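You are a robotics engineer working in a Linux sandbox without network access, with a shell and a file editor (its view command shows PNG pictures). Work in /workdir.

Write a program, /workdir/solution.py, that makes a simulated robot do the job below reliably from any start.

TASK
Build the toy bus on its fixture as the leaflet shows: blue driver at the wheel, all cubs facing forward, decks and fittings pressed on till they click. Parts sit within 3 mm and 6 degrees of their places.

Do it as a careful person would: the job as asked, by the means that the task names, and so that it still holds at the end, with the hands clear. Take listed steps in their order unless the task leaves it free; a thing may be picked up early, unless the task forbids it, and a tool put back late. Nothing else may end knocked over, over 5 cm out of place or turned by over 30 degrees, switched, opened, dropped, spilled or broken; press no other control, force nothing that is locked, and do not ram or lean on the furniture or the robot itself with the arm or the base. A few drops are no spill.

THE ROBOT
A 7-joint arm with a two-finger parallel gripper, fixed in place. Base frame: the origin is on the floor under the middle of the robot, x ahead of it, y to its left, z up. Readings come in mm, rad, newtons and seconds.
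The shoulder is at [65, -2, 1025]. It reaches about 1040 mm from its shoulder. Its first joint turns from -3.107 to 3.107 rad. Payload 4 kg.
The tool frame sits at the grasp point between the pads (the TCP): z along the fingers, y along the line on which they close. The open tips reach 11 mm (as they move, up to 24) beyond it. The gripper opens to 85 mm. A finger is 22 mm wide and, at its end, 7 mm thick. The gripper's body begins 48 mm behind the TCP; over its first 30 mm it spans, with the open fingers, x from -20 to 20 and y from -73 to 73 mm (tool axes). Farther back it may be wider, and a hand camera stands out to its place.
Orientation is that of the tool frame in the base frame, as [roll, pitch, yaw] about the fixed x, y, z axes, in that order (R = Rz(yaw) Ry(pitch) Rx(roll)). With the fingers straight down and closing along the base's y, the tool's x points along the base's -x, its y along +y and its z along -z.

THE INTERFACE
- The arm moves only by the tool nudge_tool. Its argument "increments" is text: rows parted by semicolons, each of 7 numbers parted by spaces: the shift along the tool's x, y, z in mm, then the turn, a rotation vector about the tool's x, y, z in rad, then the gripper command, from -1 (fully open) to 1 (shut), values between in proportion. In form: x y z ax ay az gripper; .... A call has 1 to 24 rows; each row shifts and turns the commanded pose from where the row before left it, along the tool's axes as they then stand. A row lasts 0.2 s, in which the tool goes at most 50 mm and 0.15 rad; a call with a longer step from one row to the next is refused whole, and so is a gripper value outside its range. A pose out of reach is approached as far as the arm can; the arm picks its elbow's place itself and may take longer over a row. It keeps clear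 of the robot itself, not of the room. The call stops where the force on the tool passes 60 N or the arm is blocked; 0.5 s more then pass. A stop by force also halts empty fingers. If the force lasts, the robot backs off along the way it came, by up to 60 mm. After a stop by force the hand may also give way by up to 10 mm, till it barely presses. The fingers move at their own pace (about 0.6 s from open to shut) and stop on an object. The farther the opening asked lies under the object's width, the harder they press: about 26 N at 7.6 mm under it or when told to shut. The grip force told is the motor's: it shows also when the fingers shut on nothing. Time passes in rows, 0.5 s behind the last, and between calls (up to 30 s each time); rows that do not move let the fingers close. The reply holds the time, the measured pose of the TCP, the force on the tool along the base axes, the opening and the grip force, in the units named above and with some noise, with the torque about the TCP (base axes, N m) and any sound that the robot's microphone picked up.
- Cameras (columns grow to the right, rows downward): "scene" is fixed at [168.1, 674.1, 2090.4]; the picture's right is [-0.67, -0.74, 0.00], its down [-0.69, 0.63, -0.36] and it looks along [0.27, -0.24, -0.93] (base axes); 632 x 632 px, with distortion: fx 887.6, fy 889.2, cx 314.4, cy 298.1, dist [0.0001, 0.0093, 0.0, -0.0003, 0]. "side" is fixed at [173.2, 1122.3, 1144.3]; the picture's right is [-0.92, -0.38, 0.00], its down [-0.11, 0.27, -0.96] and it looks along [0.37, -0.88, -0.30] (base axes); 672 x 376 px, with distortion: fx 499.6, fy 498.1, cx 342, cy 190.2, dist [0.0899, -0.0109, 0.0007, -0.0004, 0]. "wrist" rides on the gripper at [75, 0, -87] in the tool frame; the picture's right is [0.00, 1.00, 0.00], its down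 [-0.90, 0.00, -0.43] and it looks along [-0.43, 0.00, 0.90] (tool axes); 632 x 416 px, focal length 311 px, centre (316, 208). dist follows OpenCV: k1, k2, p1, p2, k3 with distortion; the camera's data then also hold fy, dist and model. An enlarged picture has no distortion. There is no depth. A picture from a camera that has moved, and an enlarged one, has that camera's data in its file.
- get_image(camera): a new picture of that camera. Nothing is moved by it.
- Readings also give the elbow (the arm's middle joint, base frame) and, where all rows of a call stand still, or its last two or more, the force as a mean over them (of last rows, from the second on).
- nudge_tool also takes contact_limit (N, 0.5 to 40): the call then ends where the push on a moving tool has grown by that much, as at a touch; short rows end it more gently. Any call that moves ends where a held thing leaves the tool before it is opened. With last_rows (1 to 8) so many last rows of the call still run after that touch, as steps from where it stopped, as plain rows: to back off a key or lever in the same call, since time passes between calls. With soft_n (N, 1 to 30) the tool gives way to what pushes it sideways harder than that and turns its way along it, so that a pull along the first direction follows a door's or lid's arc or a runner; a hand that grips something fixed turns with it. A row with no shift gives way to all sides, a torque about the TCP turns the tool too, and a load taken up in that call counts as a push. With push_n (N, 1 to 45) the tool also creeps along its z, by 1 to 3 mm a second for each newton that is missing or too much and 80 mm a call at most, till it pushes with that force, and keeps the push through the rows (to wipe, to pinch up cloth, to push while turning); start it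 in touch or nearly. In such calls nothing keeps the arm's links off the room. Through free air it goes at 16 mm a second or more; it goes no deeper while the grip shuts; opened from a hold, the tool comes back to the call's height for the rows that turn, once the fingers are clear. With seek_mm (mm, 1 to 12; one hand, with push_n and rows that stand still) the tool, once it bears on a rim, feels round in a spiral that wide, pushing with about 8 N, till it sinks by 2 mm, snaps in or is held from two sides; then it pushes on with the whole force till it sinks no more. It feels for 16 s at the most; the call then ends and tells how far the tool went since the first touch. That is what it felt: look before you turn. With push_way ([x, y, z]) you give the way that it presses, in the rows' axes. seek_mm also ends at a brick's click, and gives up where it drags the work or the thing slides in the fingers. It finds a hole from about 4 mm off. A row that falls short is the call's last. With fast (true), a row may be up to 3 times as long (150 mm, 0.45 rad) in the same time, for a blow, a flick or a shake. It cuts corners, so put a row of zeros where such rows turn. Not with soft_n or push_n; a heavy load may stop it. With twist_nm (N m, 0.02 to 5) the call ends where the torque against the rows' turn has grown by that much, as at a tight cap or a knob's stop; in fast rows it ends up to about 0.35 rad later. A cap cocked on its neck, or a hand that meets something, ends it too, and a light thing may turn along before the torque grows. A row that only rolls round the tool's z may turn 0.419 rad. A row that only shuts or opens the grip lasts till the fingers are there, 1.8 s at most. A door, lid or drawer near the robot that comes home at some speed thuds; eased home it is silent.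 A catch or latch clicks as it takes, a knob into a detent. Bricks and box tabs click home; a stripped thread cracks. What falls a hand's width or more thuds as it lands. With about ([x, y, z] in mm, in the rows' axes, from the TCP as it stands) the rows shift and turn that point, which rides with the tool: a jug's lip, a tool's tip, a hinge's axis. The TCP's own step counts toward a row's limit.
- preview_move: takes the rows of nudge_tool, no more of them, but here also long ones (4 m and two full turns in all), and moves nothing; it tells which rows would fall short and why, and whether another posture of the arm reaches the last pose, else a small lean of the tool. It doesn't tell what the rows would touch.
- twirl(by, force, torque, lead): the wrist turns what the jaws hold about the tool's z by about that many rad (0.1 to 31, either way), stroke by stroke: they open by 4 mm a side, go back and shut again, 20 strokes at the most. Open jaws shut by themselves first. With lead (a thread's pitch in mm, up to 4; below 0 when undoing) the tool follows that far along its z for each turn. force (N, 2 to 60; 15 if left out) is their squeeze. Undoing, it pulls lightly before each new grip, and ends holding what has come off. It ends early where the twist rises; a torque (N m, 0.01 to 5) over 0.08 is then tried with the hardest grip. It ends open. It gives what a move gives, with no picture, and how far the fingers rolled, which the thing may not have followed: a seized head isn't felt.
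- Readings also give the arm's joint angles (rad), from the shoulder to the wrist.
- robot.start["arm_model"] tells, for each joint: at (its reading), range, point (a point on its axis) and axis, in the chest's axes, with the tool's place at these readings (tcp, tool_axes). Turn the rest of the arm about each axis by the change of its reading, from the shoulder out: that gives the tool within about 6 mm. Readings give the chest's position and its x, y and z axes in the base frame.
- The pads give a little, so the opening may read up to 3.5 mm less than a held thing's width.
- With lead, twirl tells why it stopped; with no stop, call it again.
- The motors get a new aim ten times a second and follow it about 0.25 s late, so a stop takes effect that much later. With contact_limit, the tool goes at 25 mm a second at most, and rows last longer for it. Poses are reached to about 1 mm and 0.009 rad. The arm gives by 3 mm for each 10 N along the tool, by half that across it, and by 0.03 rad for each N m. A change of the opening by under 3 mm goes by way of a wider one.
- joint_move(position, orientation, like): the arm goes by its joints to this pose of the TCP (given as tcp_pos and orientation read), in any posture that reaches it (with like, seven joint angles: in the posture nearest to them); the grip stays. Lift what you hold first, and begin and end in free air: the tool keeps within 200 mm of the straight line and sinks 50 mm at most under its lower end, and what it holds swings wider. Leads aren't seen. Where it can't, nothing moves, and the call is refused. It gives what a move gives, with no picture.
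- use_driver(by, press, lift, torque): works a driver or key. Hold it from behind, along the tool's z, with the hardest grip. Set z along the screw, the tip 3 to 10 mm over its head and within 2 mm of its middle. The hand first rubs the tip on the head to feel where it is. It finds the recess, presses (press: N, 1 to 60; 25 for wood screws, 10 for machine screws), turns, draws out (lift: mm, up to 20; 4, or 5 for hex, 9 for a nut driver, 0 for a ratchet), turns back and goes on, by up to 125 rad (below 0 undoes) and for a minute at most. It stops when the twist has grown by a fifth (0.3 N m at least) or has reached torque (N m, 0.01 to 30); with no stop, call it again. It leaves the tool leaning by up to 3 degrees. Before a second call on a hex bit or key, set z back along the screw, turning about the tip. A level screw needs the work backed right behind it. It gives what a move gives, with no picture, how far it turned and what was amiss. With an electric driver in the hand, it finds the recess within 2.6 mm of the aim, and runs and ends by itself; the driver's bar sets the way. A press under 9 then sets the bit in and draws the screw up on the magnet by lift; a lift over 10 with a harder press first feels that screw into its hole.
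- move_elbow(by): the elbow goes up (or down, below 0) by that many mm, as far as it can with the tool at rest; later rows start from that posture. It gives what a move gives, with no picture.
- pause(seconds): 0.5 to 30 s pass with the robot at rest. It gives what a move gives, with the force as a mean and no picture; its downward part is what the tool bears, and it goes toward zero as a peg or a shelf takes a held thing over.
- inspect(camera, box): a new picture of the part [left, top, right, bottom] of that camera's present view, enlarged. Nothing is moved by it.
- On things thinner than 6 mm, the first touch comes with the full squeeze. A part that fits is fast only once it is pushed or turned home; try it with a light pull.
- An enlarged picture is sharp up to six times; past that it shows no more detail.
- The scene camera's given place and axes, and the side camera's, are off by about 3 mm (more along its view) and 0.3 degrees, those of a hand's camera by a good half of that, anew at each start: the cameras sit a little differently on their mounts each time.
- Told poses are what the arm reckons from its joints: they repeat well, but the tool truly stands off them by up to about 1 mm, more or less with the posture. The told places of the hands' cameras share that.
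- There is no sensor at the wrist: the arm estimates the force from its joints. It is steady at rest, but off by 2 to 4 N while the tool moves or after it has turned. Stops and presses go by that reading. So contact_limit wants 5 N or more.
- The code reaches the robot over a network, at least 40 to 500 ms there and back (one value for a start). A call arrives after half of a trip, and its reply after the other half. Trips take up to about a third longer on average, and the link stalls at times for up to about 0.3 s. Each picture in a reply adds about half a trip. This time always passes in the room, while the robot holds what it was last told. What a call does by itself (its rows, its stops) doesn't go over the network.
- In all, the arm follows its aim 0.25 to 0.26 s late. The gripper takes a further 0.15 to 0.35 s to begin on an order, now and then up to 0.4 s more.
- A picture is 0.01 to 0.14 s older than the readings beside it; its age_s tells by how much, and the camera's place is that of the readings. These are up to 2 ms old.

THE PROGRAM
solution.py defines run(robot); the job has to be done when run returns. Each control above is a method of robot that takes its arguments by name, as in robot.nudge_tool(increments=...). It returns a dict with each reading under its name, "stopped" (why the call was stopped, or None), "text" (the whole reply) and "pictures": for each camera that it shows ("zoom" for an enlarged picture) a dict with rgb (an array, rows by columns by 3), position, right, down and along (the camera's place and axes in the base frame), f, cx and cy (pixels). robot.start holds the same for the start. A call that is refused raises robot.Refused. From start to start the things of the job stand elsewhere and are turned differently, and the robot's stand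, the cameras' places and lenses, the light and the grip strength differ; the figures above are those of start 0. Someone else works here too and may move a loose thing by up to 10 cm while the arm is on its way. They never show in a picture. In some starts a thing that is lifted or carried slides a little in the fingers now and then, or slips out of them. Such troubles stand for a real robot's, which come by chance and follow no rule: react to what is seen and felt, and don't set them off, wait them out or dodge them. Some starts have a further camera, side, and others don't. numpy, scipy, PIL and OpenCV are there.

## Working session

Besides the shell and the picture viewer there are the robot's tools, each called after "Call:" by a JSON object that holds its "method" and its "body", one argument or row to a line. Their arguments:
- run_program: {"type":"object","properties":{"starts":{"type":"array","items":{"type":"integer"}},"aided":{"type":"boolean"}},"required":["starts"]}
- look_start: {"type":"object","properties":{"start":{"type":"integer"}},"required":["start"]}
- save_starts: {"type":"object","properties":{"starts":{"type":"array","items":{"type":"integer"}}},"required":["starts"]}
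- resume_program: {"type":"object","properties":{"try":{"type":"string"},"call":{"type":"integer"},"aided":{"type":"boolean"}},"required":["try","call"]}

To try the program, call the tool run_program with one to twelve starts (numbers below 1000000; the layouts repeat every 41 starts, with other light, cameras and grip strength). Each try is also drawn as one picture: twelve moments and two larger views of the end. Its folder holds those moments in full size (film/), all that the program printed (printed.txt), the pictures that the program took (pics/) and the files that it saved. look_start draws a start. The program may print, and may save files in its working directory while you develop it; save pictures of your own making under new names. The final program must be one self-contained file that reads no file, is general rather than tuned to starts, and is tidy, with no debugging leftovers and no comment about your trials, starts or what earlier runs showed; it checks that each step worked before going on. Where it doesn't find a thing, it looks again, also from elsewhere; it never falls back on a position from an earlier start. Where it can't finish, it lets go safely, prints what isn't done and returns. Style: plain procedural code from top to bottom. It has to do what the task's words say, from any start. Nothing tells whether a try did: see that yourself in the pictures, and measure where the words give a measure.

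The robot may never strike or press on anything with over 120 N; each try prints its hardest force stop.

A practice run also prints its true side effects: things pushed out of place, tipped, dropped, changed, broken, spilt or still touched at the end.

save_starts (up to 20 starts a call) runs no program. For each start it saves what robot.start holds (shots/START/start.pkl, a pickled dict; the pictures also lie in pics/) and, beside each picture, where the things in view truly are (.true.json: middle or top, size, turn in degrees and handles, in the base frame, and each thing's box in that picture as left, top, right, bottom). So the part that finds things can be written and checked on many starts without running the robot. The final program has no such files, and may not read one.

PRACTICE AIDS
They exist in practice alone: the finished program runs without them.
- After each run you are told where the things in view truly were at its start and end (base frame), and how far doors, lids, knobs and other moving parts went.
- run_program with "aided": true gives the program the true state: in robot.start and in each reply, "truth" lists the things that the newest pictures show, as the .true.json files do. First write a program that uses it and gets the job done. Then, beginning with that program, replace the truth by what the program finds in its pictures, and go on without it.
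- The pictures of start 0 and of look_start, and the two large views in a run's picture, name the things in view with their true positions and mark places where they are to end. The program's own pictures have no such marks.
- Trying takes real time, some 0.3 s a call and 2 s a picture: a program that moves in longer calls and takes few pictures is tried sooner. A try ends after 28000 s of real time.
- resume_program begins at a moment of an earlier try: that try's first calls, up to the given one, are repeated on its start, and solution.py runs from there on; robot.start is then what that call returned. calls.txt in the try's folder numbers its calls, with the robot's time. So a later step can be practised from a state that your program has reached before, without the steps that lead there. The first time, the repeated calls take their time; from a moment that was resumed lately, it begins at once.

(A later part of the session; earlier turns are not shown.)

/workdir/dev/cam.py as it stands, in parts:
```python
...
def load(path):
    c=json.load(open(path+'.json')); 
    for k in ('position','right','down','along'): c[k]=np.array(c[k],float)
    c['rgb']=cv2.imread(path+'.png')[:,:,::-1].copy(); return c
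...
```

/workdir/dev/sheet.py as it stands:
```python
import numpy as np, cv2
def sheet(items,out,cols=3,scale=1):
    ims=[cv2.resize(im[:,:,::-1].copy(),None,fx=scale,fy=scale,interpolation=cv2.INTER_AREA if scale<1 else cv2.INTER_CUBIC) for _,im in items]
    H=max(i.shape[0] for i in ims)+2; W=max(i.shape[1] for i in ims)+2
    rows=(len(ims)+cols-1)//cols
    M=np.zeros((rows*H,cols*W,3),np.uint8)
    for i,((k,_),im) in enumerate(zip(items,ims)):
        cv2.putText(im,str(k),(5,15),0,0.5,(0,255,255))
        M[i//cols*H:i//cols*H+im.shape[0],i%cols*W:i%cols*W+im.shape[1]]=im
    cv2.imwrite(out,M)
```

View /workdir/dev/m1.png

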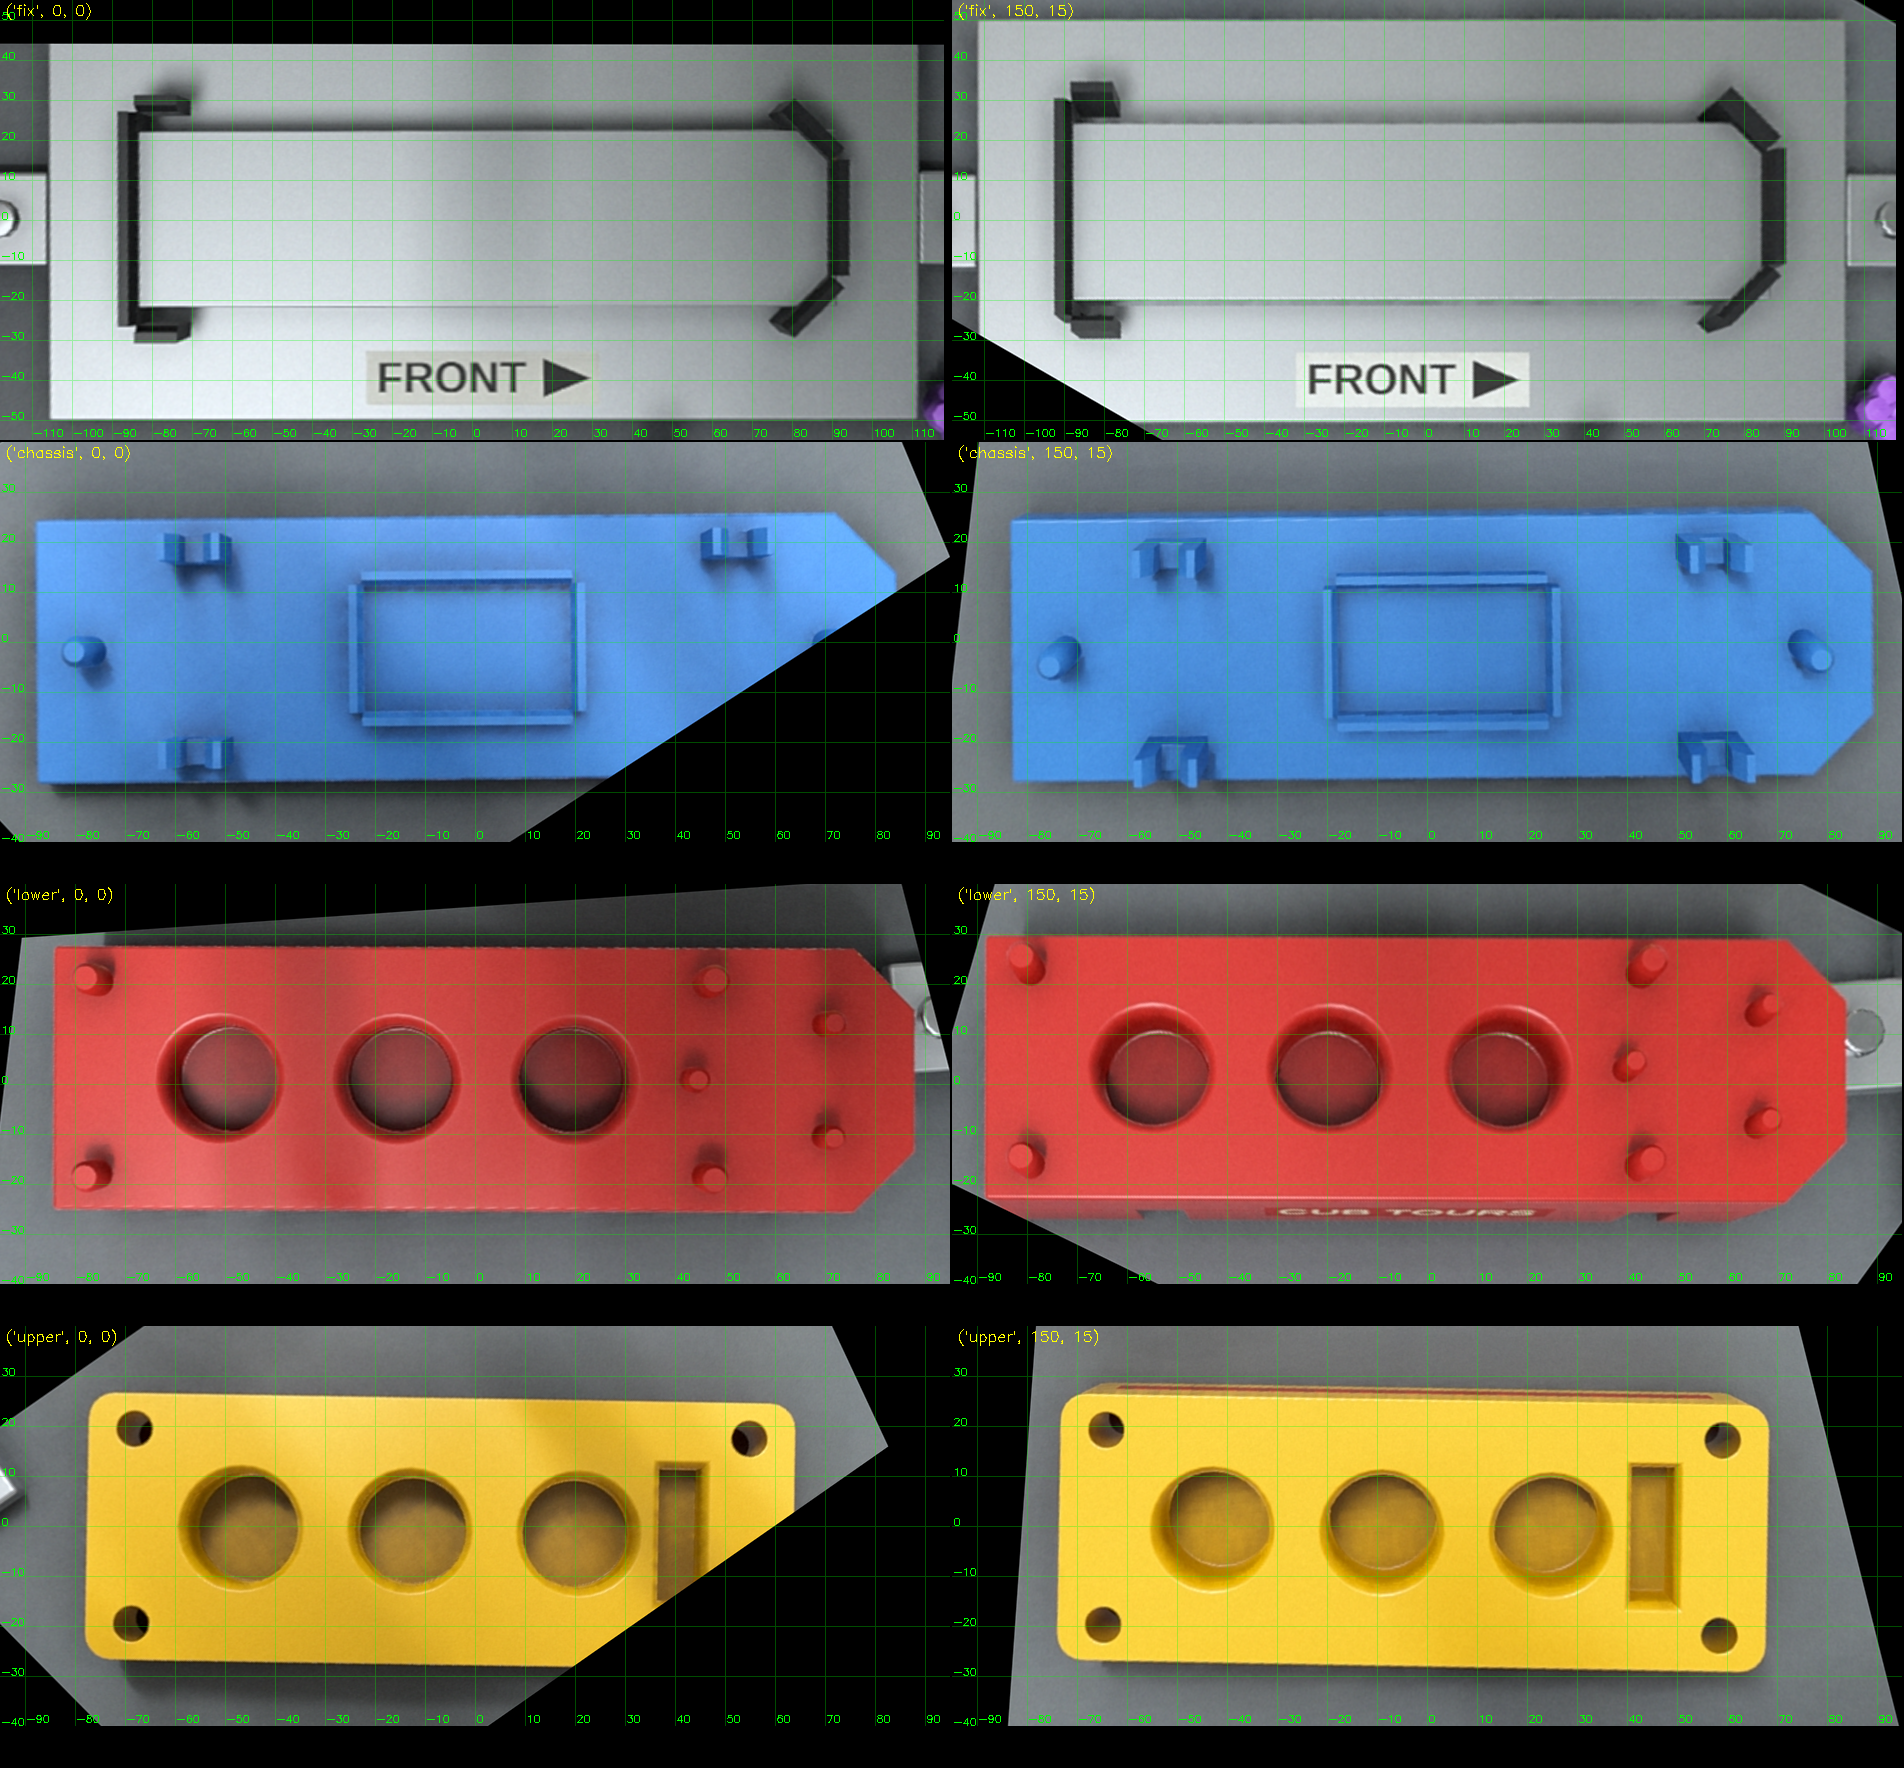

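```bash
mkdir -p /workdir/src; cd /workdir; cat > src/10_geom.py <<'E'
# ---------------------------------------------------------------- geometry

def unit(v):
    v = np.asarray(v, float)
    return v / np.maximum(np.linalg.norm(v, axis=-1, keepdims=True), 1e-12)


def wrap(angle, period=360.0):
    return (angle + period / 2) % period - period / 2


def level(angle):
    """The level unit vector with this heading in degrees."""
    return np.array([np.cos(np.radians(angle)), np.sin(np.radians(angle)), 0.0])


def pose(place=(0, 0, 0), yaw=0.0, turn=None):
    T = np.eye(4)
    T[:3, :3] = Rotation.from_euler("z", yaw, degrees=True).as_matrix() if turn is None else turn
    T[:3, 3] = place
    return T


def apply(T, points):
    return np.asarray(points, float) @ T[:3, :3].T + T[:3, 3]


def inverse(T):
    return pose(-T[:3, :3].T @ T[:3, 3], turn=T[:3, :3].T)


def twist(step):
    """The pose for a shift (mm) and a rotation vector (degrees)."""
    return pose(step[:3], turn=Rotation.from_rotvec(step[3:], degrees=True).as_matrix())


def untwist(T):
    return np.r_[T[:3, 3], Rotation.from_matrix(T[:3, :3]).as_rotvec(degrees=True)]


def yaw_of(T):
    return np.degrees(np.arctan2(T[1, 0], T[0, 0]))


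def lean_of(T):
    return np.degrees(np.arccos(np.clip(T[2, 2], -1, 1)))


def circle(radius, x=0.0, y=0.0, n=24):
    a = 2 * np.pi * np.arange(n) / n
    return np.c_[x + radius * np.cos(a), y + radius * np.sin(a)]


def oblong(x0, x1, y0, y1):
    return np.array([[x0, y0], [x1, y0], [x1, y1], [x0, y1]], float)


def at_height(outline, z):
    return np.c_[outline, np.full(len(outline), float(z))]


def prism(outline, z0, z1):
    return np.vstack([at_height(outline, z0), at_height(outline, z1)])


def box(x0, x1, y0, y1, z0, z1):
    return prism(oblong(x0, x1, y0, y1), z0, z1)


def lathe(profile, x=0.0, y=0.0, n=24):
    """Points of a turned solid; the profile lists (radius, height)."""
    return np.vstack([at_height(circle(r, x, y, n), z) for r, z in profile])


def ball(middle, radii, n=16):
    a = np.linspace(-1.45, 1.45, n // 2 + 1)
    return lathe(zip(np.cos(a), np.sin(a)), n=n) * radii + middle


def build(solids, marks=()):
    """A shape from convex solids (paint, points) and closed lines drawn on them (points, outward normal)."""
    corners, edges, sides, planes, paints = [], [], [], [], []
    count = 0
    for paint, points in solids:
        hull = ConvexHull(points)
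        normals = hull.equations[:, :3]
        for i, (face, neighbours) in enumerate(zip(hull.simplices, hull.neighbors)):
            for k, j in enumerate(neighbours):
                if j > i and normals[i] @ normals[j] < 0.9999:
                    edges.append(np.delete(face, k) + count)
                    sides.append([normals[i], normals[j]])
        planes.append(np.unique(hull.equations.round(5), axis=0))
        paints.append(paint)
        corners.append(points)
        count += len(points)
    sharp = [a @ b < 0.6 for a, b in sides]
    for points, normal in marks:
        n = len(points)
        edges += [[count + i, count + (i + 1) % n] for i in range(n)]
        sides += [[unit(normal)] * 2] * n
        sharp += [True] * n
        corners.append(points)
        count += n
    corners = np.vstack(corners)
    low, high = corners.min(0), corners.max(0)
    return dict(corners=corners, edges=np.array(edges), sides=np.array(sides), sharp=np.array(sharp),
                planes=planes, paints=paints, solids=[points for _, points in solids],
                middle=np.array([0, 0, (low[2] + high[2]) / 2]), radius=np.linalg.norm(high - low) / 2,
                height=high[2])


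def first_hits(shape, eye, points, margin=0.0):
    """Where the rays from the eye through the points enter the shape (1 is at the point), and which solid."""
    rays = (points - eye).astype(np.float32)
    nearest, solid = np.full(len(points), np.inf), np.full(len(points), -1)
    for k, planes in enumerate(shape["planes"]):
        rate = rays @ planes[:, :3].T.astype(np.float32)
        rate[np.abs(rate) < 1e-6] = 1e-6
        t = -(planes[:, :3] @ eye + planes[:, 3] + margin).astype(np.float32) / rate
        enter = np.where(rate < 0, t, 0).max(1)
        hit = (enter < np.where(rate > 0, t, np.inf).min(1)) & (enter < nearest)
        nearest[hit], solid[hit] = enter[hit], k
    return nearest, solid


def hidden(points, eye, things):
    """Which points lie behind any of the things, given as (shape, pose)."""
    behind = np.zeros(len(points), bool)
    for shape, T in things:
        back = inverse(T)
        behind |= first_hits(shape, apply(back, eye), apply(back, points), 0.12)[0] < 1
    return behind


def edge_samples(shape, eye, count):
    """Corner pairs and fractions of points spread evenly over the edges that face the eye."""
    a, b = shape["corners"][shape["edges"].T]
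    sight = unit(eye - a)
    facing = np.einsum("ijk,ik->ij", shape["sides"], sight)
    shown = ((facing[:, 0] > 0) != (facing[:, 1] > 0)) | (shape["sharp"] & (facing.min(1) > 0.12))
    length = np.linalg.norm(np.cross(b - a, sight), axis=1) * shown
    total = np.cumsum(length)
    along = (np.arange(count) + 0.5) * total[-1] / count
    which = np.searchsorted(total, along)
    return shape["edges"][which], 1 - (total[which] - along) / length[which]
E
cat > src/30_fit.py <<'E'
# ---------------------------------------------------------------- fitting shapes to pictures

def project(view, points):
    p = apply(inverse(view["pose"]), points)
    return p[..., :2] / np.maximum(p[..., 2:], 1e-3) * view["f"] + view["centre"]


def on_level(view, pixels, z):
    """Where the rays through these pixels meet the height z."""
    flat = (np.asarray(pixels, float) - view["centre"]) / view["f"]
    rays = np.concatenate([flat, np.ones_like(flat[..., :1])], -1) @ view["pose"][:3, :3].T
    eye = view["pose"][:3, 3]
    return eye + rays * (z - eye[2]) / rays[..., 2:]


def inside(view, pixels, border=2):
    rows, columns = view["rgb"].shape[:2]
    return ((pixels >= border) & (pixels <= [columns - 1 - border, rows - 1 - border])).all(-1)


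def sample(image, pixels):
    pixels = np.ascontiguousarray(pixels, np.float32)
    return cv2.remap(image, pixels, None, cv2.INTER_LINEAR, borderMode=cv2.BORDER_REPLICATE)


def slopes(view):
    """The picture's gradients of brightness and of two colour differences, and the level of their noise."""
    if "slopes" not in view:
        log = np.log(cv2.GaussianBlur(view["rgb"].astype(np.float32), (0, 0), 1.1) + 25)
        mixed = log @ np.array([[1 / 3, 1, 0.5], [1 / 3, -1, 0.5], [1 / 3, 0, -1]], np.float32)
        gx, gy = cv2.Scharr(mixed, -1, 1, 0) / 32, cv2.Scharr(mixed, -1, 0, 1) / 32
        view["slopes"] = gx, gy, 0.004 + 2 * np.median(np.linalg.norm(gx[::3, ::3], axis=2))
    return view["slopes"]


def edge_peaks(view, pixels, normals, reach):
    """Offsets (pixels along the normals) and strengths (0 to 1) of the picture's edges near these points."""
    gx, gy, noise = slopes(view)
    steps = np.arange(-reach - 1, reach + 2)
    line = pixels[:, None] + steps[:, None] * normals[:, None]
    nx, ny = normals[:, None, :1], normals[:, None, 1:]
    sx, sy = sample(gx, line), sample(gy, line)
    across = np.linalg.norm(sx * nx + sy * ny, axis=2)
    lengthwise = np.linalg.norm(sy * nx - sx * ny, axis=2)
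    left, mid, right = across[:, :-2], across[:, 1:-1], across[:, 2:]
    clean = np.maximum(mid - 1.5 * lengthwise[:, 1:-1], 0)
    strength = clean ** 2 / (clean ** 2 + noise ** 2) * clean ** 0.15 / 0.05 ** 0.15
    strength *= (mid >= left) & (mid > right) & inside(view, line[:, 1:-1])
    shift = 0.5 * (left - right) / np.minimum(left - 2 * mid + right, -1e-9)
    return steps[1:-1] + np.clip(shift, -0.5, 0.5), np.minimum(strength, 1.0)


def trace(shape, T, view, others=(), count=400):
    """The shape's visible edge points: base frame places, pixels, normals in the picture, and their source."""
    eye = view["pose"][:3, 3]
    pairs, part = edge_samples(shape, apply(inverse(T), eye), count)
    a, b = apply(T, shape["corners"][pairs.T])
    points = a + (b - a) * part[:, None]
    pixels = project(view, points)
    normals = unit(project(view, points + 0.1 * unit(b - a)) - pixels) @ np.array([[0, 1], [-1, 0]])
    keep = inside(view, pixels, 4)
    keep[keep] = ~hidden(points[keep], eye, [(shape, T), *others, *view["blockers"]])
    return points[keep], pixels[keep], normals[keep], (pairs[keep], part[keep])


def sensitivity(view, points, normals, frame):
    """Pixels that edge points move along their normals for each mm and degree that they move in the frame."""
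    base, local = project(view, points), apply(inverse(frame), points)
    moved = [project(view, apply(frame @ twist(step), local)) for step in np.eye(6) * 0.01]
    return np.stack([((m - base) * normals).sum(1) / 0.01 for m in moved], 1)


def pixels_per_mm(view, point):
    return view["f"] / np.linalg.norm(point - view["pose"][:3, 3])


def pivot(shape, T, axes):
    return pose(apply(T, shape["middle"]), turn=axes)


def search(shape, T, views, span, others=(), axes=np.eye(3)):
    """The pose within the span (six half ranges, mm and degrees along the axes) that covers most edges."""
    span, frame = np.array(span, float), pivot(shape, T, axes)
    traced = []
    for view in views:
        points, pixels, normals, _ = trace(shape, T, view, others, 260)
        if len(points) > 10:
            traced.append((view, pixels, normals, sensitivity(view, points, normals, frame),
                           pixels_per_mm(view, frame[:3, 3])))
    if not traced:
        return T
    effect = np.max([np.percentile(np.abs(J), 85, axis=0) / scale for *_, J, scale in traced], 0) * span
    pitch = 0.3
    while np.prod(2 * np.ceil(effect / pitch) + 1) > 25000:
        pitch *= 1.1
    ranges = [np.linspace(-s, s, 2 * int(np.ceil(e / pitch)) + 1) for s, e in zip(span, effect)]
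    steps = np.stack(np.meshgrid(*ranges), -1).reshape(-1, 6).astype(np.float32)
    score = np.zeros(len(steps))
    for view, pixels, normals, J, scale in traced:
        reach = int((np.abs(J) @ span).max()) + 2
        _, strength = edge_peaks(view, pixels, normals, reach)
        width = max(1.0, 0.7 * pitch * scale)
        near = strength.copy()
        for k in range(1, min(int(2.5 * width) + 1, reach)):
            fade = np.exp(-0.5 * (k / width) ** 2)
            near[:, k:] = np.maximum(near[:, k:], fade * strength[:, :-k])
            near[:, :-k] = np.maximum(near[:, :-k], fade * strength[:, k:])
        index = (steps @ J.T.astype(np.float32) + (reach + 0.5)).astype(np.int32)
        index += np.arange(len(J), dtype=np.int32) * near.shape[1]
        score += near.astype(np.float32).ravel()[index].sum(1)
    score *= 1 - 0.03 * (steps ** 2 / np.maximum(span, 1e-6) ** 2).mean(1)
    return frame @ twist(steps[score.argmax()].astype(float)) @ inverse(frame) @ T


def match(view, pixels, normals, width):
    """For each point, the offset of the best edge within about the width, and how well it agrees (0 to 1)."""
    offsets, strength = edge_peaks(view, pixels, normals, int(3 * width) + 1)
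    weight = strength * np.exp(-0.5 * (offsets / width) ** 2)
    rows, best = np.arange(len(pixels)), weight.argmax(1)
    return offsets[rows, best], weight[rows, best]


def refine(shape, T, views, slack, others=(), axes=np.eye(3), widths=(0.8, 0.5, 0.35, 0.25, 0.2, 0.2)):
    """The pose pulled onto the nearest edges, and its agreement. Slack is the doubt in each freedom."""
    slack, total, agreement = np.maximum(slack, 1e-4), np.zeros(6), 0.0
    for width in widths:
        frame = pivot(shape, T, axes)
        normal, target, weights = np.diag(1 / slack ** 2), -total / slack ** 2, []
        for view in views:
            points, pixels, normals, _ = trace(shape, T, view, others)
            if len(points) < 10:
                continue
            scale = pixels_per_mm(view, frame[:3, 3])
            offset, weight = match(view, pixels, normals, max(width * scale, 1.0))
            J = sensitivity(view, points, normals, frame) / scale
            normal = normal + 2 * J.T @ (J * weight[:, None])
            target = target + 2 * J.T @ (weight * offset / scale)
            weights.append(weight)
        if not weights:
            return T, 0.0
        step = np.linalg.solve(normal, target)
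        total += step
        T = frame @ twist(step) @ inverse(frame) @ T
        agreement = np.concatenate(weights).mean()
    return T, agreement
E
cat > dev/k.py <<'E'
import numpy as np, cv2, pickle, sys, time
from scipy.spatial import ConvexHull
from scipy.spatial.transform import Rotation
sys.path.insert(0,'/workdir/dev')
from sheet import sheet
np.set_printoptions(precision=2,suppress=True,linewidth=160)
for f in ['10_geom','30_fit']: exec(open(f'/workdir/src/{f}.py').read())
def mkview(p,E=np.eye(4)):
    R=np.stack([p['right'],p['down'],p['along']],1); U,_,Vt=np.linalg.svd(R)
    told=pose(p['position'],turn=U@Vt)
    return dict(rgb=p['rgb'],told=told,pose=told@E,f=p['f'],centre=np.array([p['cx'],p['cy']]),blockers=[])
def overlay(shape,T,v,others=(),img=None,n=900):
    im=(v['rgb'] if img is None else img).copy()
    pts,px,nr,_=trace(shape,T,v,others,n)
    if len(px)==0: return im
    off,w=match(v,px,nr,1.5)
    for (a,b),ww in zip(px,w):
        if 0<=round(b)<im.shape[0] and 0<=round(a)<im.shape[1]: cv2.circle(im,(int(a*16),int(b*16)),10,(0,255,0) if ww>0.4 else (255,255,0),-1,cv2.LINE_AA,4)
    return im
def bundle(objs,E,widths,fitE=True,prior=1.0):
    """objs: dicts with fn, P, free, T, views, slack"""
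    for width in widths:
        cols=6; rows=[]
        for o in objs:
            o['c0']=cols; cols+=6+len(o['free'])
        N=np.zeros((cols,cols)); b=np.zeros(cols)
        N[np.arange(6),np.arange(6)]=1/np.array([3,3,3,.3,.3,.3])**2 if fitE else 1e12
        for o in objs:
            so,ma=o['fn'](o['P']); sh=build(so,ma); o['shape']=sh
            V=[]
            for k in o['free']:
                P=dict(o['P']); P[k]+=0.01; so,ma=o['fn'](P)
                V.append(np.vstack([p for _,p in so]+[p for p,_ in ma]))
            T=o['T']; fr=pivot(sh,T,np.eye(3)); o['fr']=fr; o['w']=[]
            c0=o['c0']; idx=np.r_[0:6,c0:c0+6+len(V)]
            N[idx[6:],idx[6:]]+=1/np.r_[np.maximum(o['slack'],1e-5),np.full(len(V),prior)]**2
            for v in o['views']:
                v['pose']=v['told']@E
                pts,px,nr,(pairs,part)=trace(sh,T,v,(),700)
                if len(px)<10: continue
                sc=pixels_per_mm(v,fr[:3,3])
                off,w=match(v,px,nr,max(1.0,width*sc))
                J=[-sensitivity(v,pts,nr,v['pose']),sensitivity(v,pts,nr,fr)]
                for Vk in V:
                    a,bb=apply(T,Vk[pairs.T]); q=project(v,a+(bb-a)*part[:,None])
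                    J.append((((q-px)*nr).sum(1)/0.01)[:,None])
                J=np.hstack(J)/sc
                N[np.ix_(idx,idx)]+=J.T@(J*w[:,None]); b[idx]+=J.T@(w*off/sc); o['w'].append(w.mean())
        d=np.linalg.solve(N,b)
        E=E@twist(d[:6])
        for o in objs:
            c0=o['c0']; o['T']=o['fr']@twist(d[c0:c0+6])@inverse(o['fr'])@o['T']
            for i,k in enumerate(o['free']): o['P'][k]+=d[c0+6+i]
    for o in objs:
        for v in o['views']: v['pose']=v['told']@E
        print(o['name'],o['T'][:3,3],'%.2f'%yaw_of(o['T']),np.array(o['w']),' '.join('%s=%.2f'%(k,o['P'][k]) for k in o['free']))
    print('E',untwist(E).round(3).tolist())
    return E
E
cat > dev/models.py <<'E'
UP=(0,0,1)
def nose(x0,x1,w,c): return np.array([[x0,-w],[x1-c,-w],[x1,-w+c],[x1,w-c],[x1-c,w],[x0,w]],float)
def peg(x,y,r,z0,z1,rt,ch): return lathe([(r,z0),(r,z1-ch),(rt,z1)],x,y,16)
def chassis(P):
    g=P.get; h=g('h')
    S=[('blue',prism(nose(-g('L'),g('L'),g('w'),g('c')),0,h))]
    for s in (-1,1):
        S.append(('blue',peg(s*g('px'),0,g('pr'),h,g('pz'),g('prt'),g('pch'))))
        a,b=sorted([s*g('bx'),s*g('bx2')]); S.append(('blue',box(a,b,-g('by'),g('by'),h,g('bz'))))
        a,b=sorted([s*g('by'),s*g('by2')]); S.append(('blue',box(-g('bx'),g('bx'),a,b,h,g('bz'))))
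        for t in (-1,1):
            for u in (-1,1):
                prof=[(g('f0'),h),(g('f1'),h),(g('f1'),g('fz')),(g('f2'),g('fz')),(g('f0'),g('fz2'))]
                S.append(('blue',np.array([[s*g('ax')+u*a,t*y,z] for a,z in prof for y in (g('fy0'),g('fy1'))])))
            S.append(('blue',box(s*g('ax')-g('f0'),s*g('ax')+g('f0'),t*g('fy0'),t*g('fy1'),h,g('fs'))))
    return S,[]
def lower(P):
    g=P.get; h=g('h')
    S=[('red',prism(nose(-g('L'),g('L'),g('w'),g('c')),0,h))]
    for s in (-1,1):
        for x in (g('x0'),g('x1')): S.append(('red',peg(x,s*g('py'),g('pr'),h,g('pz'),g('prt'),g('pch'))))
        S.append(('red',peg(g('bx'),s*g('by'),g('sr'),h,g('bz'),g('srt'),g('pch'))))
    S.append(('red',peg(g('sx'),0,g('sr'),h,g('sz'),g('srt'),g('pch'))))
    M=[(at_height(circle(g('hr'),g(k),0,32),h),UP) for k in ('h0','h1','h2')]
    return S,M
def rounded(a,b,r):
    return np.vstack([circle(r,x,y,16)[np.arange(4*k,4*k+5)%16] for k,(x,y) in enumerate([(a-r,b-r),(r-a,b-r),(r-a,r-b),(a-r,r-b)])])
def upper(P):
    g=P.get; h=g('h')
    S=[('yellow',prism(rounded(g('L'),g('w'),g('r')),0,h))]
    M=[(at_height(circle(g('hr'),g(k),0,32),h),UP) for k in ('h0','h1','h2')]
    M+=[(at_height(circle(g('pr'),g(k),s*g('py'),16),h),UP) for k in ('x0','x1') for s in (-1,1)]
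    M.append((at_height(oblong(g('s0'),g('s1'),-g('sy'),g('sy')),h),UP))
    for s in (-1,1): M.append((np.array([[x,s*g('w'),z] for x,z in oblong(-g('tx'),g('tx'),g('t0'),g('t1'))]),(0,s,0)))
    return S,M
P0=dict(
chassis=dict(L=85,w=26,c=12,h=8,px=75,pr=3,pz=19,prt=2,pch=2,bx=21,bx2=23,by=13,by2=15,bz=11,ax=53,f0=2.7,f1=6,f2=4.5,fz=21,fz2=18,fy0=17.5,fy1=22,fs=13),
lower=dict(L=85,w=26,c=12,h=30,x0=-76,x1=45,py=19,pr=3,pz=38,prt=2,pch=2,bx=68,by=11,bz=37,sx=42,sz=37,sr=2.5,srt=1.7,hr=12.5,h0=-52,h1=-17,h2=18),
upper=dict(L=70,w=26,r=5,h=14,hr=12.2,h0=-39,h1=-6,h2=27,pr=3.5,x0=-61,x1=61,py=19,s0=42.5,s1=53,sy=14.3,tx=60,t0=5,t1=9))
E
cat > dev/f1.py <<'E'
exec(open('/workdir/dev/k.py').read()); exec(open('/workdir/dev/models.py').read())
G=pickle.load(open('/workdir/dev/geo10.pkl','rb'))
E=twist(np.array([-2.2,0,0,0,0,0.]))
objs=[]
for n,ctr,yaw in [('chassis',(316,460),57),('lower',(443,413),-94),('upper',(558.5,367),54)]:
    objs.append(dict(name=n,fn=globals()[n],P=dict(P0[n]),free=[],T=pose((*ctr,740),yaw),views=[mkview(G[k],E) for k in G if k[0]==n],slack=[3,3,3,.01,.01,3]))
t=time.time()
for o in objs:
    sh=build(*o['fn'](o['P']))
    for v in o['views']:
        T=search(sh,o['T'],[v],[6,6,0,0,0,3]); T,a=refine(sh,T,[v],[3,3,0,0,0,3]); print(o['name'],T[:3,3],round(yaw_of(T),2),round(a,2))
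print(time.time()-t)
E
python3 dev/f1.py
```

```text
chassis [317.1  460.03 740.  ] 57.56 0.54
chassis [318.16 458.97 740.  ] 57.67 0.49
chassis [316.59 459.32 740.  ] 57.41 0.52
chassis [315.15 460.26 740.  ] 57.57 0.54
chassis [315.74 460.42 740.  ] 57.72 0.46
chassis [314.69 461.56 740.  ] 57.59 0.56
chassis [316.14 462.7  740.  ] 57.6 0.49
chassis [315.97 461.6  740.  ] 57.44 0.54
lower [445.64 412.32 740.  ] -94.31 0.48
lower [445.3  410.67 740.  ] -94.1 0.44
lower [443.67 412.89 740.  ] -94.04 0.52
lower [442.87 413.85 740.  ] -94.31 0.5
lower [443.62 413.87 740.  ] -94.22 0.47
lower [442.96 415.34 740.  ] -94.29 0.53
lower [443.57 416.59 740.  ] -94.28 0.44
lower [443.51 414.67 740.  ] -94.35 0.57
upper [560.76 367.63 740.  ] 54.71 0.49
upper [560.92 368.1  740.  ] 54.02 0.39
upper [559.66 365.47 740.  ] 53.97 0.47
upper [556.43 368.51 740.  ] 53.99 0.46
upper [557.71 367.69 740.  ] 54.08 0.49
upper [558.83 370.48 740.  ] 54.08 0.42
upper [561.85 373.2  740.  ] 54.15 0.39
upper [558.73 370.74 740.  ] 53.96 0.62
1.3513360023498535
```

```bash
cd /workdir; cat > dev/f1.py <<'E'
exec(open('/workdir/dev/k.py').read()); exec(open('/workdir/dev/models.py').read())
G=pickle.load(open('/workdir/dev/geo10.pkl','rb'))
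E=twist(np.array([-2.2,0,0,0,0,0.]))
objs=[]
for n,ctr,yaw in [('chassis',(316,460.5),57.5),('lower',(443.5,413.7),-94.2),('upper',(558.8,369),54)]:
    objs.append(dict(name=n,fn=globals()[n],P=dict(P0[n]),free=[],T=pose((*ctr,740),yaw),views=[mkview(G[k],E) for k in G if k[0]==n],slack=[3,3,3,.01,.01,3]))
E=bundle(objs,E,[2,2,1.5,1.5,1,1,.7,.7])
for o in objs: o['free']=list(o['P'])
E=bundle(objs,E,[1,1,.7,.7,.5,.5,.4,.4,.3,.3,.3,.2,.2,.2])
pickle.dump((E,{o['name']:(o['P'],o['T']) for o in objs}),open('/workdir/dev/fit1.pkl','wb'))
sheet([((o['name'],i),overlay(o['shape'],o['T'],o['views'][i])) for o in objs for i in (1,3,5)],'/workdir/dev/m1.png')
E
python3 dev/f1.py
```

```text
chassis [316.32 460.46 740.86] 57.60 [0.74 0.68 0.78 0.73 0.77 0.71 0.73 0.74] 
lower [444.11 413.71 740.8 ] -94.25 [0.86 0.79 0.82 0.9  0.86 0.83 0.82 0.81] 
upper [558.96 367.92 742.26] 54.03 [0.88 0.61 0.85 0.84 0.86 0.59 0.68 0.88] 
E [-0.783, -1.468, 1.461, -0.096, -0.32, -0.114]
chassis [316.26 460.35 741.34] 57.49 [0.75 0.65 0.74 0.69 0.81 0.66 0.63 0.63] L=85.05 w=25.96 c=12.05 h=7.42 px=74.22 pr=2.90 pz=18.29 prt=1.86 pch=1.02 bx=20.45 bx2=23.00 by=12.49 by2=14.95 bz=11.09 ax=52.10 f0=2.44 f1=5.82 f2=4.32 fz=20.39 fz2=17.73 fy0=17.08 fy1=22.01 fs=12.19
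lower [444.06 413.45 741.09] -94.29 [0.71 0.66 0.66 0.77 0.83 0.67 0.69 0.72] L=85.06 w=26.09 c=12.12 h=29.39 x0=-76.17 x1=44.11 py=19.00 pr=2.77 pz=37.76 prt=2.31 pch=-0.07 bx=67.22 by=11.00 bz=37.03 sx=41.12 sz=36.95 sr=2.31 srt=1.67 hr=12.39 h0=-51.96 h1=-17.08 h2=17.86
upper [559.   368.   741.15] 53.98 [0.81 0.82 0.76 0.79 0.91 0.89 0.86 0.85] L=69.22 w=26.19 r=5.50 h=15.42 hr=12.07 h0=-39.08 h1=-6.01 h2=26.96 pr=3.38 x0=-60.19 x1=60.14 py=19.06 s0=42.37 s1=52.30 sy=14.04 tx=59.99 t0=4.66 t1=8.43
E [-1.429, -1.556, 2.174, -0.074, -0.199, 0.005]
```

View /workdir/dev/m1.png

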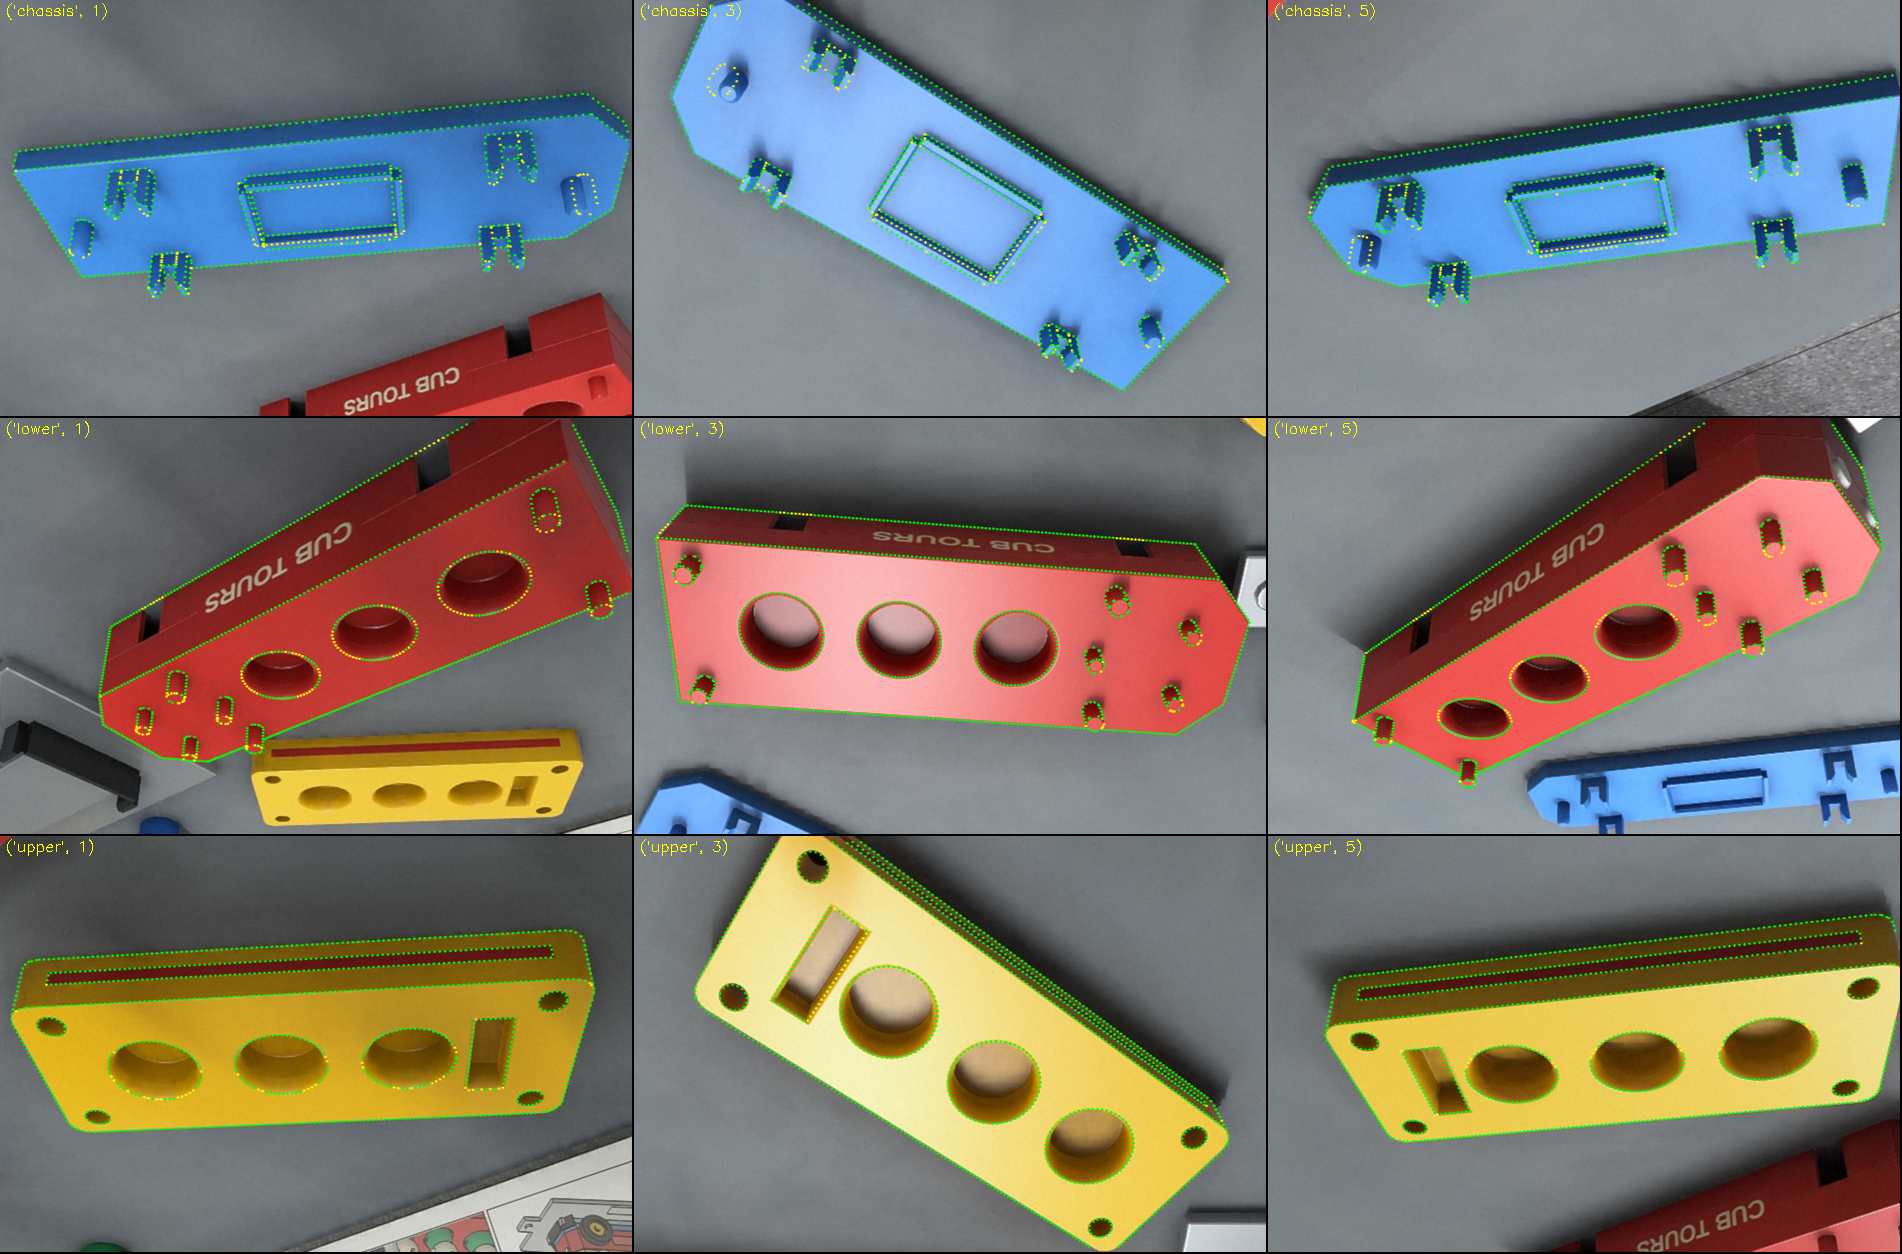

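```bash
cd /workdir; sed -i "s/centre=np.array(\[p\['cx'\],p\['cy'\]\])/centre=np.array([p['cx'],p['cy']])-0.5/" dev/k.py
sed -i "s/peg(s\*g('px'),0/peg(g('px') if s>0 else -g('px2'),0/; s/px=75,/px=72,px2=74,/" dev/models.py
cat >> dev/models.py <<'E'
def fixture(P):
    g=P.get; h=g('h')
    S=[('steel',box(-g('L'),g('L'),-g('w'),g('w'),0,h)),('steel',box(-g('bl'),g('bl'),-g('bw'),g('bw'),h,g('bz')))]
    def wall(mid,ang,half):
        prof=[(0,h),(g('t'),h),(g('t'),g('wz')),(g('t1'),g('wz')),(0,g('wz1'))]
        return ('black',apply(pose((*mid,0),ang),[[a,y,z] for a,z in prof for y in (-half,half)]))
    S.append(wall((-g('rx'),0),180,g('rh'))); S.append(wall((g('fx'),0),0,g('fh')))
    for s in (-1,1):
        S.append(wall((g('sx'),s*g('sy')),s*90,g('sh'))); S.append(wall((g('dx'),s*g('dy')),s*45,g('dh')))
        S.append(('steel',box(s*g('L'),s*g('tl'),-g('tw'),g('tw'),0,g('tz'))))
        S.append(('steel',lathe([(g('br'),g('tz')),(g('br'),g('boz'))],s*g('box'),0)))
    M=[(at_height(oblong(-g('lx'),g('lx'),g('ly0'),g('ly1')),h),UP),(at_height([[g('a0'),g('ay')-g('aw')],[g('a1'),g('ay')],[g('a0'),g('ay')+g('aw')]],h),UP)]
    return S,M
def pillar(P):
    g=P.get
    return [('white',lathe([(g('r0'),0),(g('r0'),g('z0')),(g('r1'),g('z1'))])),('white',lathe([(g('r1'),g('z1')-1),(g('r1'),g('z2')+1)])),
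            ('white',lathe([(g('r1'),g('z2')),(g('r2'),g('z3')-0.3),(g('r2'),g('z3'))])),('white',peg(0,0,g('pr'),g('z3'),g('pz'),g('prt'),g('pch')))],[]
def steer(P):
    g=P.get; a=np.linspace(-np.pi/2,np.pi/2,7)
    S=[('black',lathe([(g('r0'),0),(g('r0'),g('z0')),(g('r1'),g('z1'))])),('black',lathe([(g('r1'),g('z1')-1),(g('r1'),g('z2'))])),
       ('black',lathe(zip(g('R')+g('r')*np.cos(a),g('z')+g('r')*np.sin(a)),n=32))]
    M=[]
    return S,M
def flower(P):
    g=P.get
    S=[('purple',lathe([(g('r0'),0),(g('r0'),g('z0'))]))]
    for k in range(5): S.append(('purple',ball(level(72*k)*g('R')+[0,0,g('z')],(g('r'),g('r'),g('rz')),12)))
    return S,[]
def bonnet(P):
    g=P.get
    S=[('yellow',prism(nose(-g('L'),g('L'),g('w'),g('c')),0,g('h'))),('yellow',peg(g('px'),0,g('pr'),g('h'),g('pz'),g('prt'),1.5))]
    M=[(np.array([[g('L'),y,z] for y,z in oblong(-g('gy'),g('gy'),g('gz')+k*g('gp')-g('gh'),g('gz')+k*g('gp')+g('gh'))]),(1,0,0)) for k in (-1,0,1)]
    return S,M
def screen(P):
    g=P.get
    return [('grey',box(-g('a'),g('a'),-g('b'),g('b'),0,g('z0'))),('cyan',box(-g('t'),g('t'),-g('w'),g('w'),g('z1'),g('h')))],[]
def ballast(P):
    g=P.get
    return [('steel',box(-g('L'),g('L'),-g('w'),g('w'),0,g('h')))],[]
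def cub(P):
    g=P.get; a=np.linspace(0,np.pi/2,5)
    S=[('shirt',lathe([(g('r'),0)]+list(zip(g('r')-g('s')+g('s')*np.cos(a),g('h')-g('s')+g('s')*np.sin(a))))),
       ('cream',ball((0,0,g('hz')),(g('hx'),g('hy'),g('hh')),24)),('cream',ball((g('nx'),0,g('nz')),(g('na'),g('nb'),g('nc')),12)),
       ('black',ball((g('tx'),0,g('tz')),(g('ta'),g('tb'),g('ta')),8))]
    for s in (-1,1):
        S.append(('cream',ball((g('ex'),s*g('ey'),g('ez')),(g('ea'),g('eb'),g('eb')),12)))
        S.append(('black',ball((g('ix'),s*g('iy'),g('iz')),(g('ia'),g('ia'),g('ib')),8)))
    for k in range(5): S.append(('purple',ball(level(g('fa')*10+72*k)*g('R')+[g('fx'),0,g('fz')],(g('fr'),g('fr'),g('fh')),8)))
    M=[(np.array([[g('r'),y,z] for y,z in circle(g('br'),0,g(k),8)]),(1,0,0)) for k in ('b0','b1')]
    return S,M
def wheels(P):
    g=P.get
    def ax(prof,n=24): return lathe(prof,n=n)[:,[0,2,1]]+[0,0,20]
    S=[('white',ax([(g('sr'),-g('sl')),(g('sr'),g('sl'))])),('steel',ax([(g('ar'),-g('y0')),(g('ar'),g('y0'))],12))]
    M=[]
    for s in (-1,1):
        S.append(('black',ax([(g('R')-g('c'),s*g('y0')),(g('R'),s*(g('y0')+g('c'))),(g('R'),s*(g('y1')-g('c'))),(g('R')-g('c'),s*g('y1'))],32)))
        M.append((ax([(g('hr'),s*g('y0'))]),(0,-s,0))); M.append((ax([(g('hr'),s*g('y1'))]),(0,s,0)))
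    return S,M
P0.update(fixture=dict(L=110,w=51,h=6,bl=85.5,bw=22,bz=16,t=4,t1=1.5,wz=23,wz1=19,rx=85.5,rh=26,fx=85.5,fh=14,sx=-79,sy=26.5,sh=6,dx=79.4,dy=20.4,dh=8.5,tl=134,tw=12,tz=5,br=4.5,boz=7,box=122,lx=30,ly0=-47.5,ly1=-34,a0=16,a1=27.5,ay=-40.7,aw=4.5),
pillar=dict(r0=7,z0=9,r1=5.5,z1=11,z2=40,r2=6.5,z3=42,pr=3,pz=50,prt=2,pch=1.5),
steer=dict(r0=6,z0=3,r1=5,z1=6,z2=11,R=8,r=1.5,z=14.5),
flower=dict(r0=6,z0=11,R=5.5,z=13,r=3.7,rz=2.8),
bonnet=dict(L=14,w=24,c=10,h=16,px=0,pr=2.5,pz=23,prt=1.7,gy=11,gz=7.5,gp=3.5,gh=1),
screen=dict(a=4,b=13,z0=12,t=2,w=17,z1=12.5,h=31),ballast=dict(L=20,w=12,h=12.5),
cub=dict(r=10.5,s=5,h=22,hz=29.5,hx=10.5,hy=12,hh=9.5,nx=9,nz=27.5,na=3,nb=4,nc=3,tx=11.5,tz=28.5,ta=0.9,tb=1.4,ex=0,ey=10,ez=36.5,ea=1.8,eb=3,ix=9,iy=4.5,iz=32,ia=0.8,ib=1.1,fa=0,R=3.7,fx=0,fz=40,fr=2.6,fh=1.8,br=1.1,b0=10,b1=14),
wheels=dict(sr=6,sl=15,ar=2.5,y0=28,y1=38,R=20,c=1.5,hr=12))
E
cat > dev/f2.py <<'E'
exec(open('/workdir/dev/k.py').read()); exec(open('/workdir/dev/models.py').read())
G=pickle.load(open('/workdir/dev/geo10.pkl','rb'))
E,F=pickle.load(open('/workdir/dev/fit1.pkl','rb'))
objs=[]
for n,key,ctr,yaw,ys in [('fixture','fix',(450,190,741),-90,2),('pillar','pillar',(374,153,741),0,0),('steer','steer',(333,234,741),0,0),('flower','flower',(403,71,741),0,36),('bonnet','bonnet',(305,58,741),85,15),
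     ('screen','screen',(497,-16,741),154,4),('ballast','ballast',(262,287,741),-149,4),('cub','cub',(526,233,741),-33,4),('wheels','wheels',(365,-14,744),-90,2)]:
    o=dict(name=n,fn=globals()[n],P=dict(P0[n]),free=[],T=pose(ctr,yaw),views=[mkview(G[k],E) for k in G if k[0]==key],slack=[3,3,0.0,0,0,3 if ys else 0])
    sh=build(*o['fn'](o['P']))
    for it in range(2): o['T']=search(sh,o['T'],o['views'],[5,5,0,0,0,ys])
    o['free']=list(o['P']); objs.append(o)
E=bundle(objs,E,[1.2,1.2,1,1,1,.7,.7,.7,.5,.5,.4,.4,.3,.3,.3,.2,.2,.2],False,0.5)
F.update({o['name']:(o['P'],o['T']) for o in objs})
pickle.dump((E,F),open('/workdir/dev/fit2.pkl','wb'))
sheet([((o['name'],i),overlay(o['shape'],o['T'],o['views'][i],n=500)) for o in objs for i in {'fixture':(3,6),'cub':(4,6)}.get(o['name'],(2,))],'/workdir/dev/m1.png')
E
python3 dev/f2.py
```

```text
fixture [450.56 189.74 741.  ] -89.99 [0.63 0.6  0.73 0.61 0.67 0.74 0.63 0.69 0.77] L=111.61 w=51.81 h=6.12 bl=87.65 bw=21.78 bz=15.72 t=3.69 t1=1.18 wz=20.78 wz1=18.95 rx=85.84 rh=26.28 fx=85.68 fh=14.08 sx=-80.53 sy=26.59 sh=5.13 dx=79.51 dy=20.43 dh=8.42 tl=134.02 tw=11.88 tz=5.98 br=4.95 boz=6.50 box=124.15 lx=30.10 ly0=-48.08 ly1=-34.01 a0=15.66 a1=27.21 ay=-41.14 aw=4.47
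pillar [374.55 152.85 741.  ] -0.00 [0.7  0.43 0.56 0.54 0.54 0.57 0.83 0.55 0.33 0.7 ] r0=6.88 z0=8.95 r1=6.61 z1=9.23 z2=40.99 r2=6.64 z3=41.95 pr=3.05 pz=49.99 prt=2.05 pch=1.12
steer [333.14 234.06 741.  ] 0.00 [0.8  0.72 0.64 0.64 0.86 0.84 0.91 0.75 0.78] r0=5.81 z0=-0.37 r1=4.05 z1=8.83 z2=11.00 R=7.84 r=1.70 z=14.25
flower [401.17  69.07 741.  ] 21.01 [0.6  0.57 0.63 0.59 0.64 0.5  0.51 0.66 0.61] r0=6.04 z0=10.33 R=5.30 z=11.88 r=4.07 rz=3.35
bonnet [305.23  58.76 741.  ] 79.99 [0.78 0.56 0.69 0.6  0.59 0.7  0.81] L=14.04 w=23.86 c=10.69 h=14.59 px=1.42 pr=2.40 pz=21.96 prt=1.78 gy=10.00 gz=7.70 gp=3.85 gh=1.14
screen [497.08 -16.06 741.  ] 154.02 [0.63 0.65 0.63 0.64 0.65 0.65 0.74 0.59 0.65] a=3.99 b=13.06 z0=10.78 t=1.88 w=16.55 z1=11.63 h=30.26
ballast [262.83 286.82 741.  ] -149.21 [0.71 0.67 0.56 0.54 0.49 0.71 0.43 0.76 0.75] L=19.88 w=11.73 h=12.93
cub [526.44 233.18 741.  ] -33.31 [0.8  0.67 0.61 0.73 0.71 0.65 0.72 0.42 0.67] r=10.39 s=5.95 h=20.82 hz=28.46 hx=10.36 hy=12.41 hh=11.38 nx=9.21 nz=25.92 na=2.65 nb=4.45 nc=3.29 tx=11.55 tz=27.16 ta=0.47 tb=1.25 ex=-0.02 ey=9.49 ez=34.54 ea=2.02 eb=3.44 ix=8.16 iy=4.55 iz=31.59 ia=0.94 ib=0.80 fa=-3.59 R=3.74 fx=0.01 fz=39.71 fr=3.02 fh=2.54 br=1.36 b0=8.66 b1=13.19
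wheels [365.47 -14.   744.  ] -89.96 [0.72 0.47 0.78 0.7  0.77 0.76 0.51 0.72] sr=6.09 sl=15.18 ar=1.99 y0=28.21 y1=37.90 R=19.93 c=1.67 hr=12.43
E [-1.429, -1.556, 2.174, -0.074, -0.199, 0.005]
```

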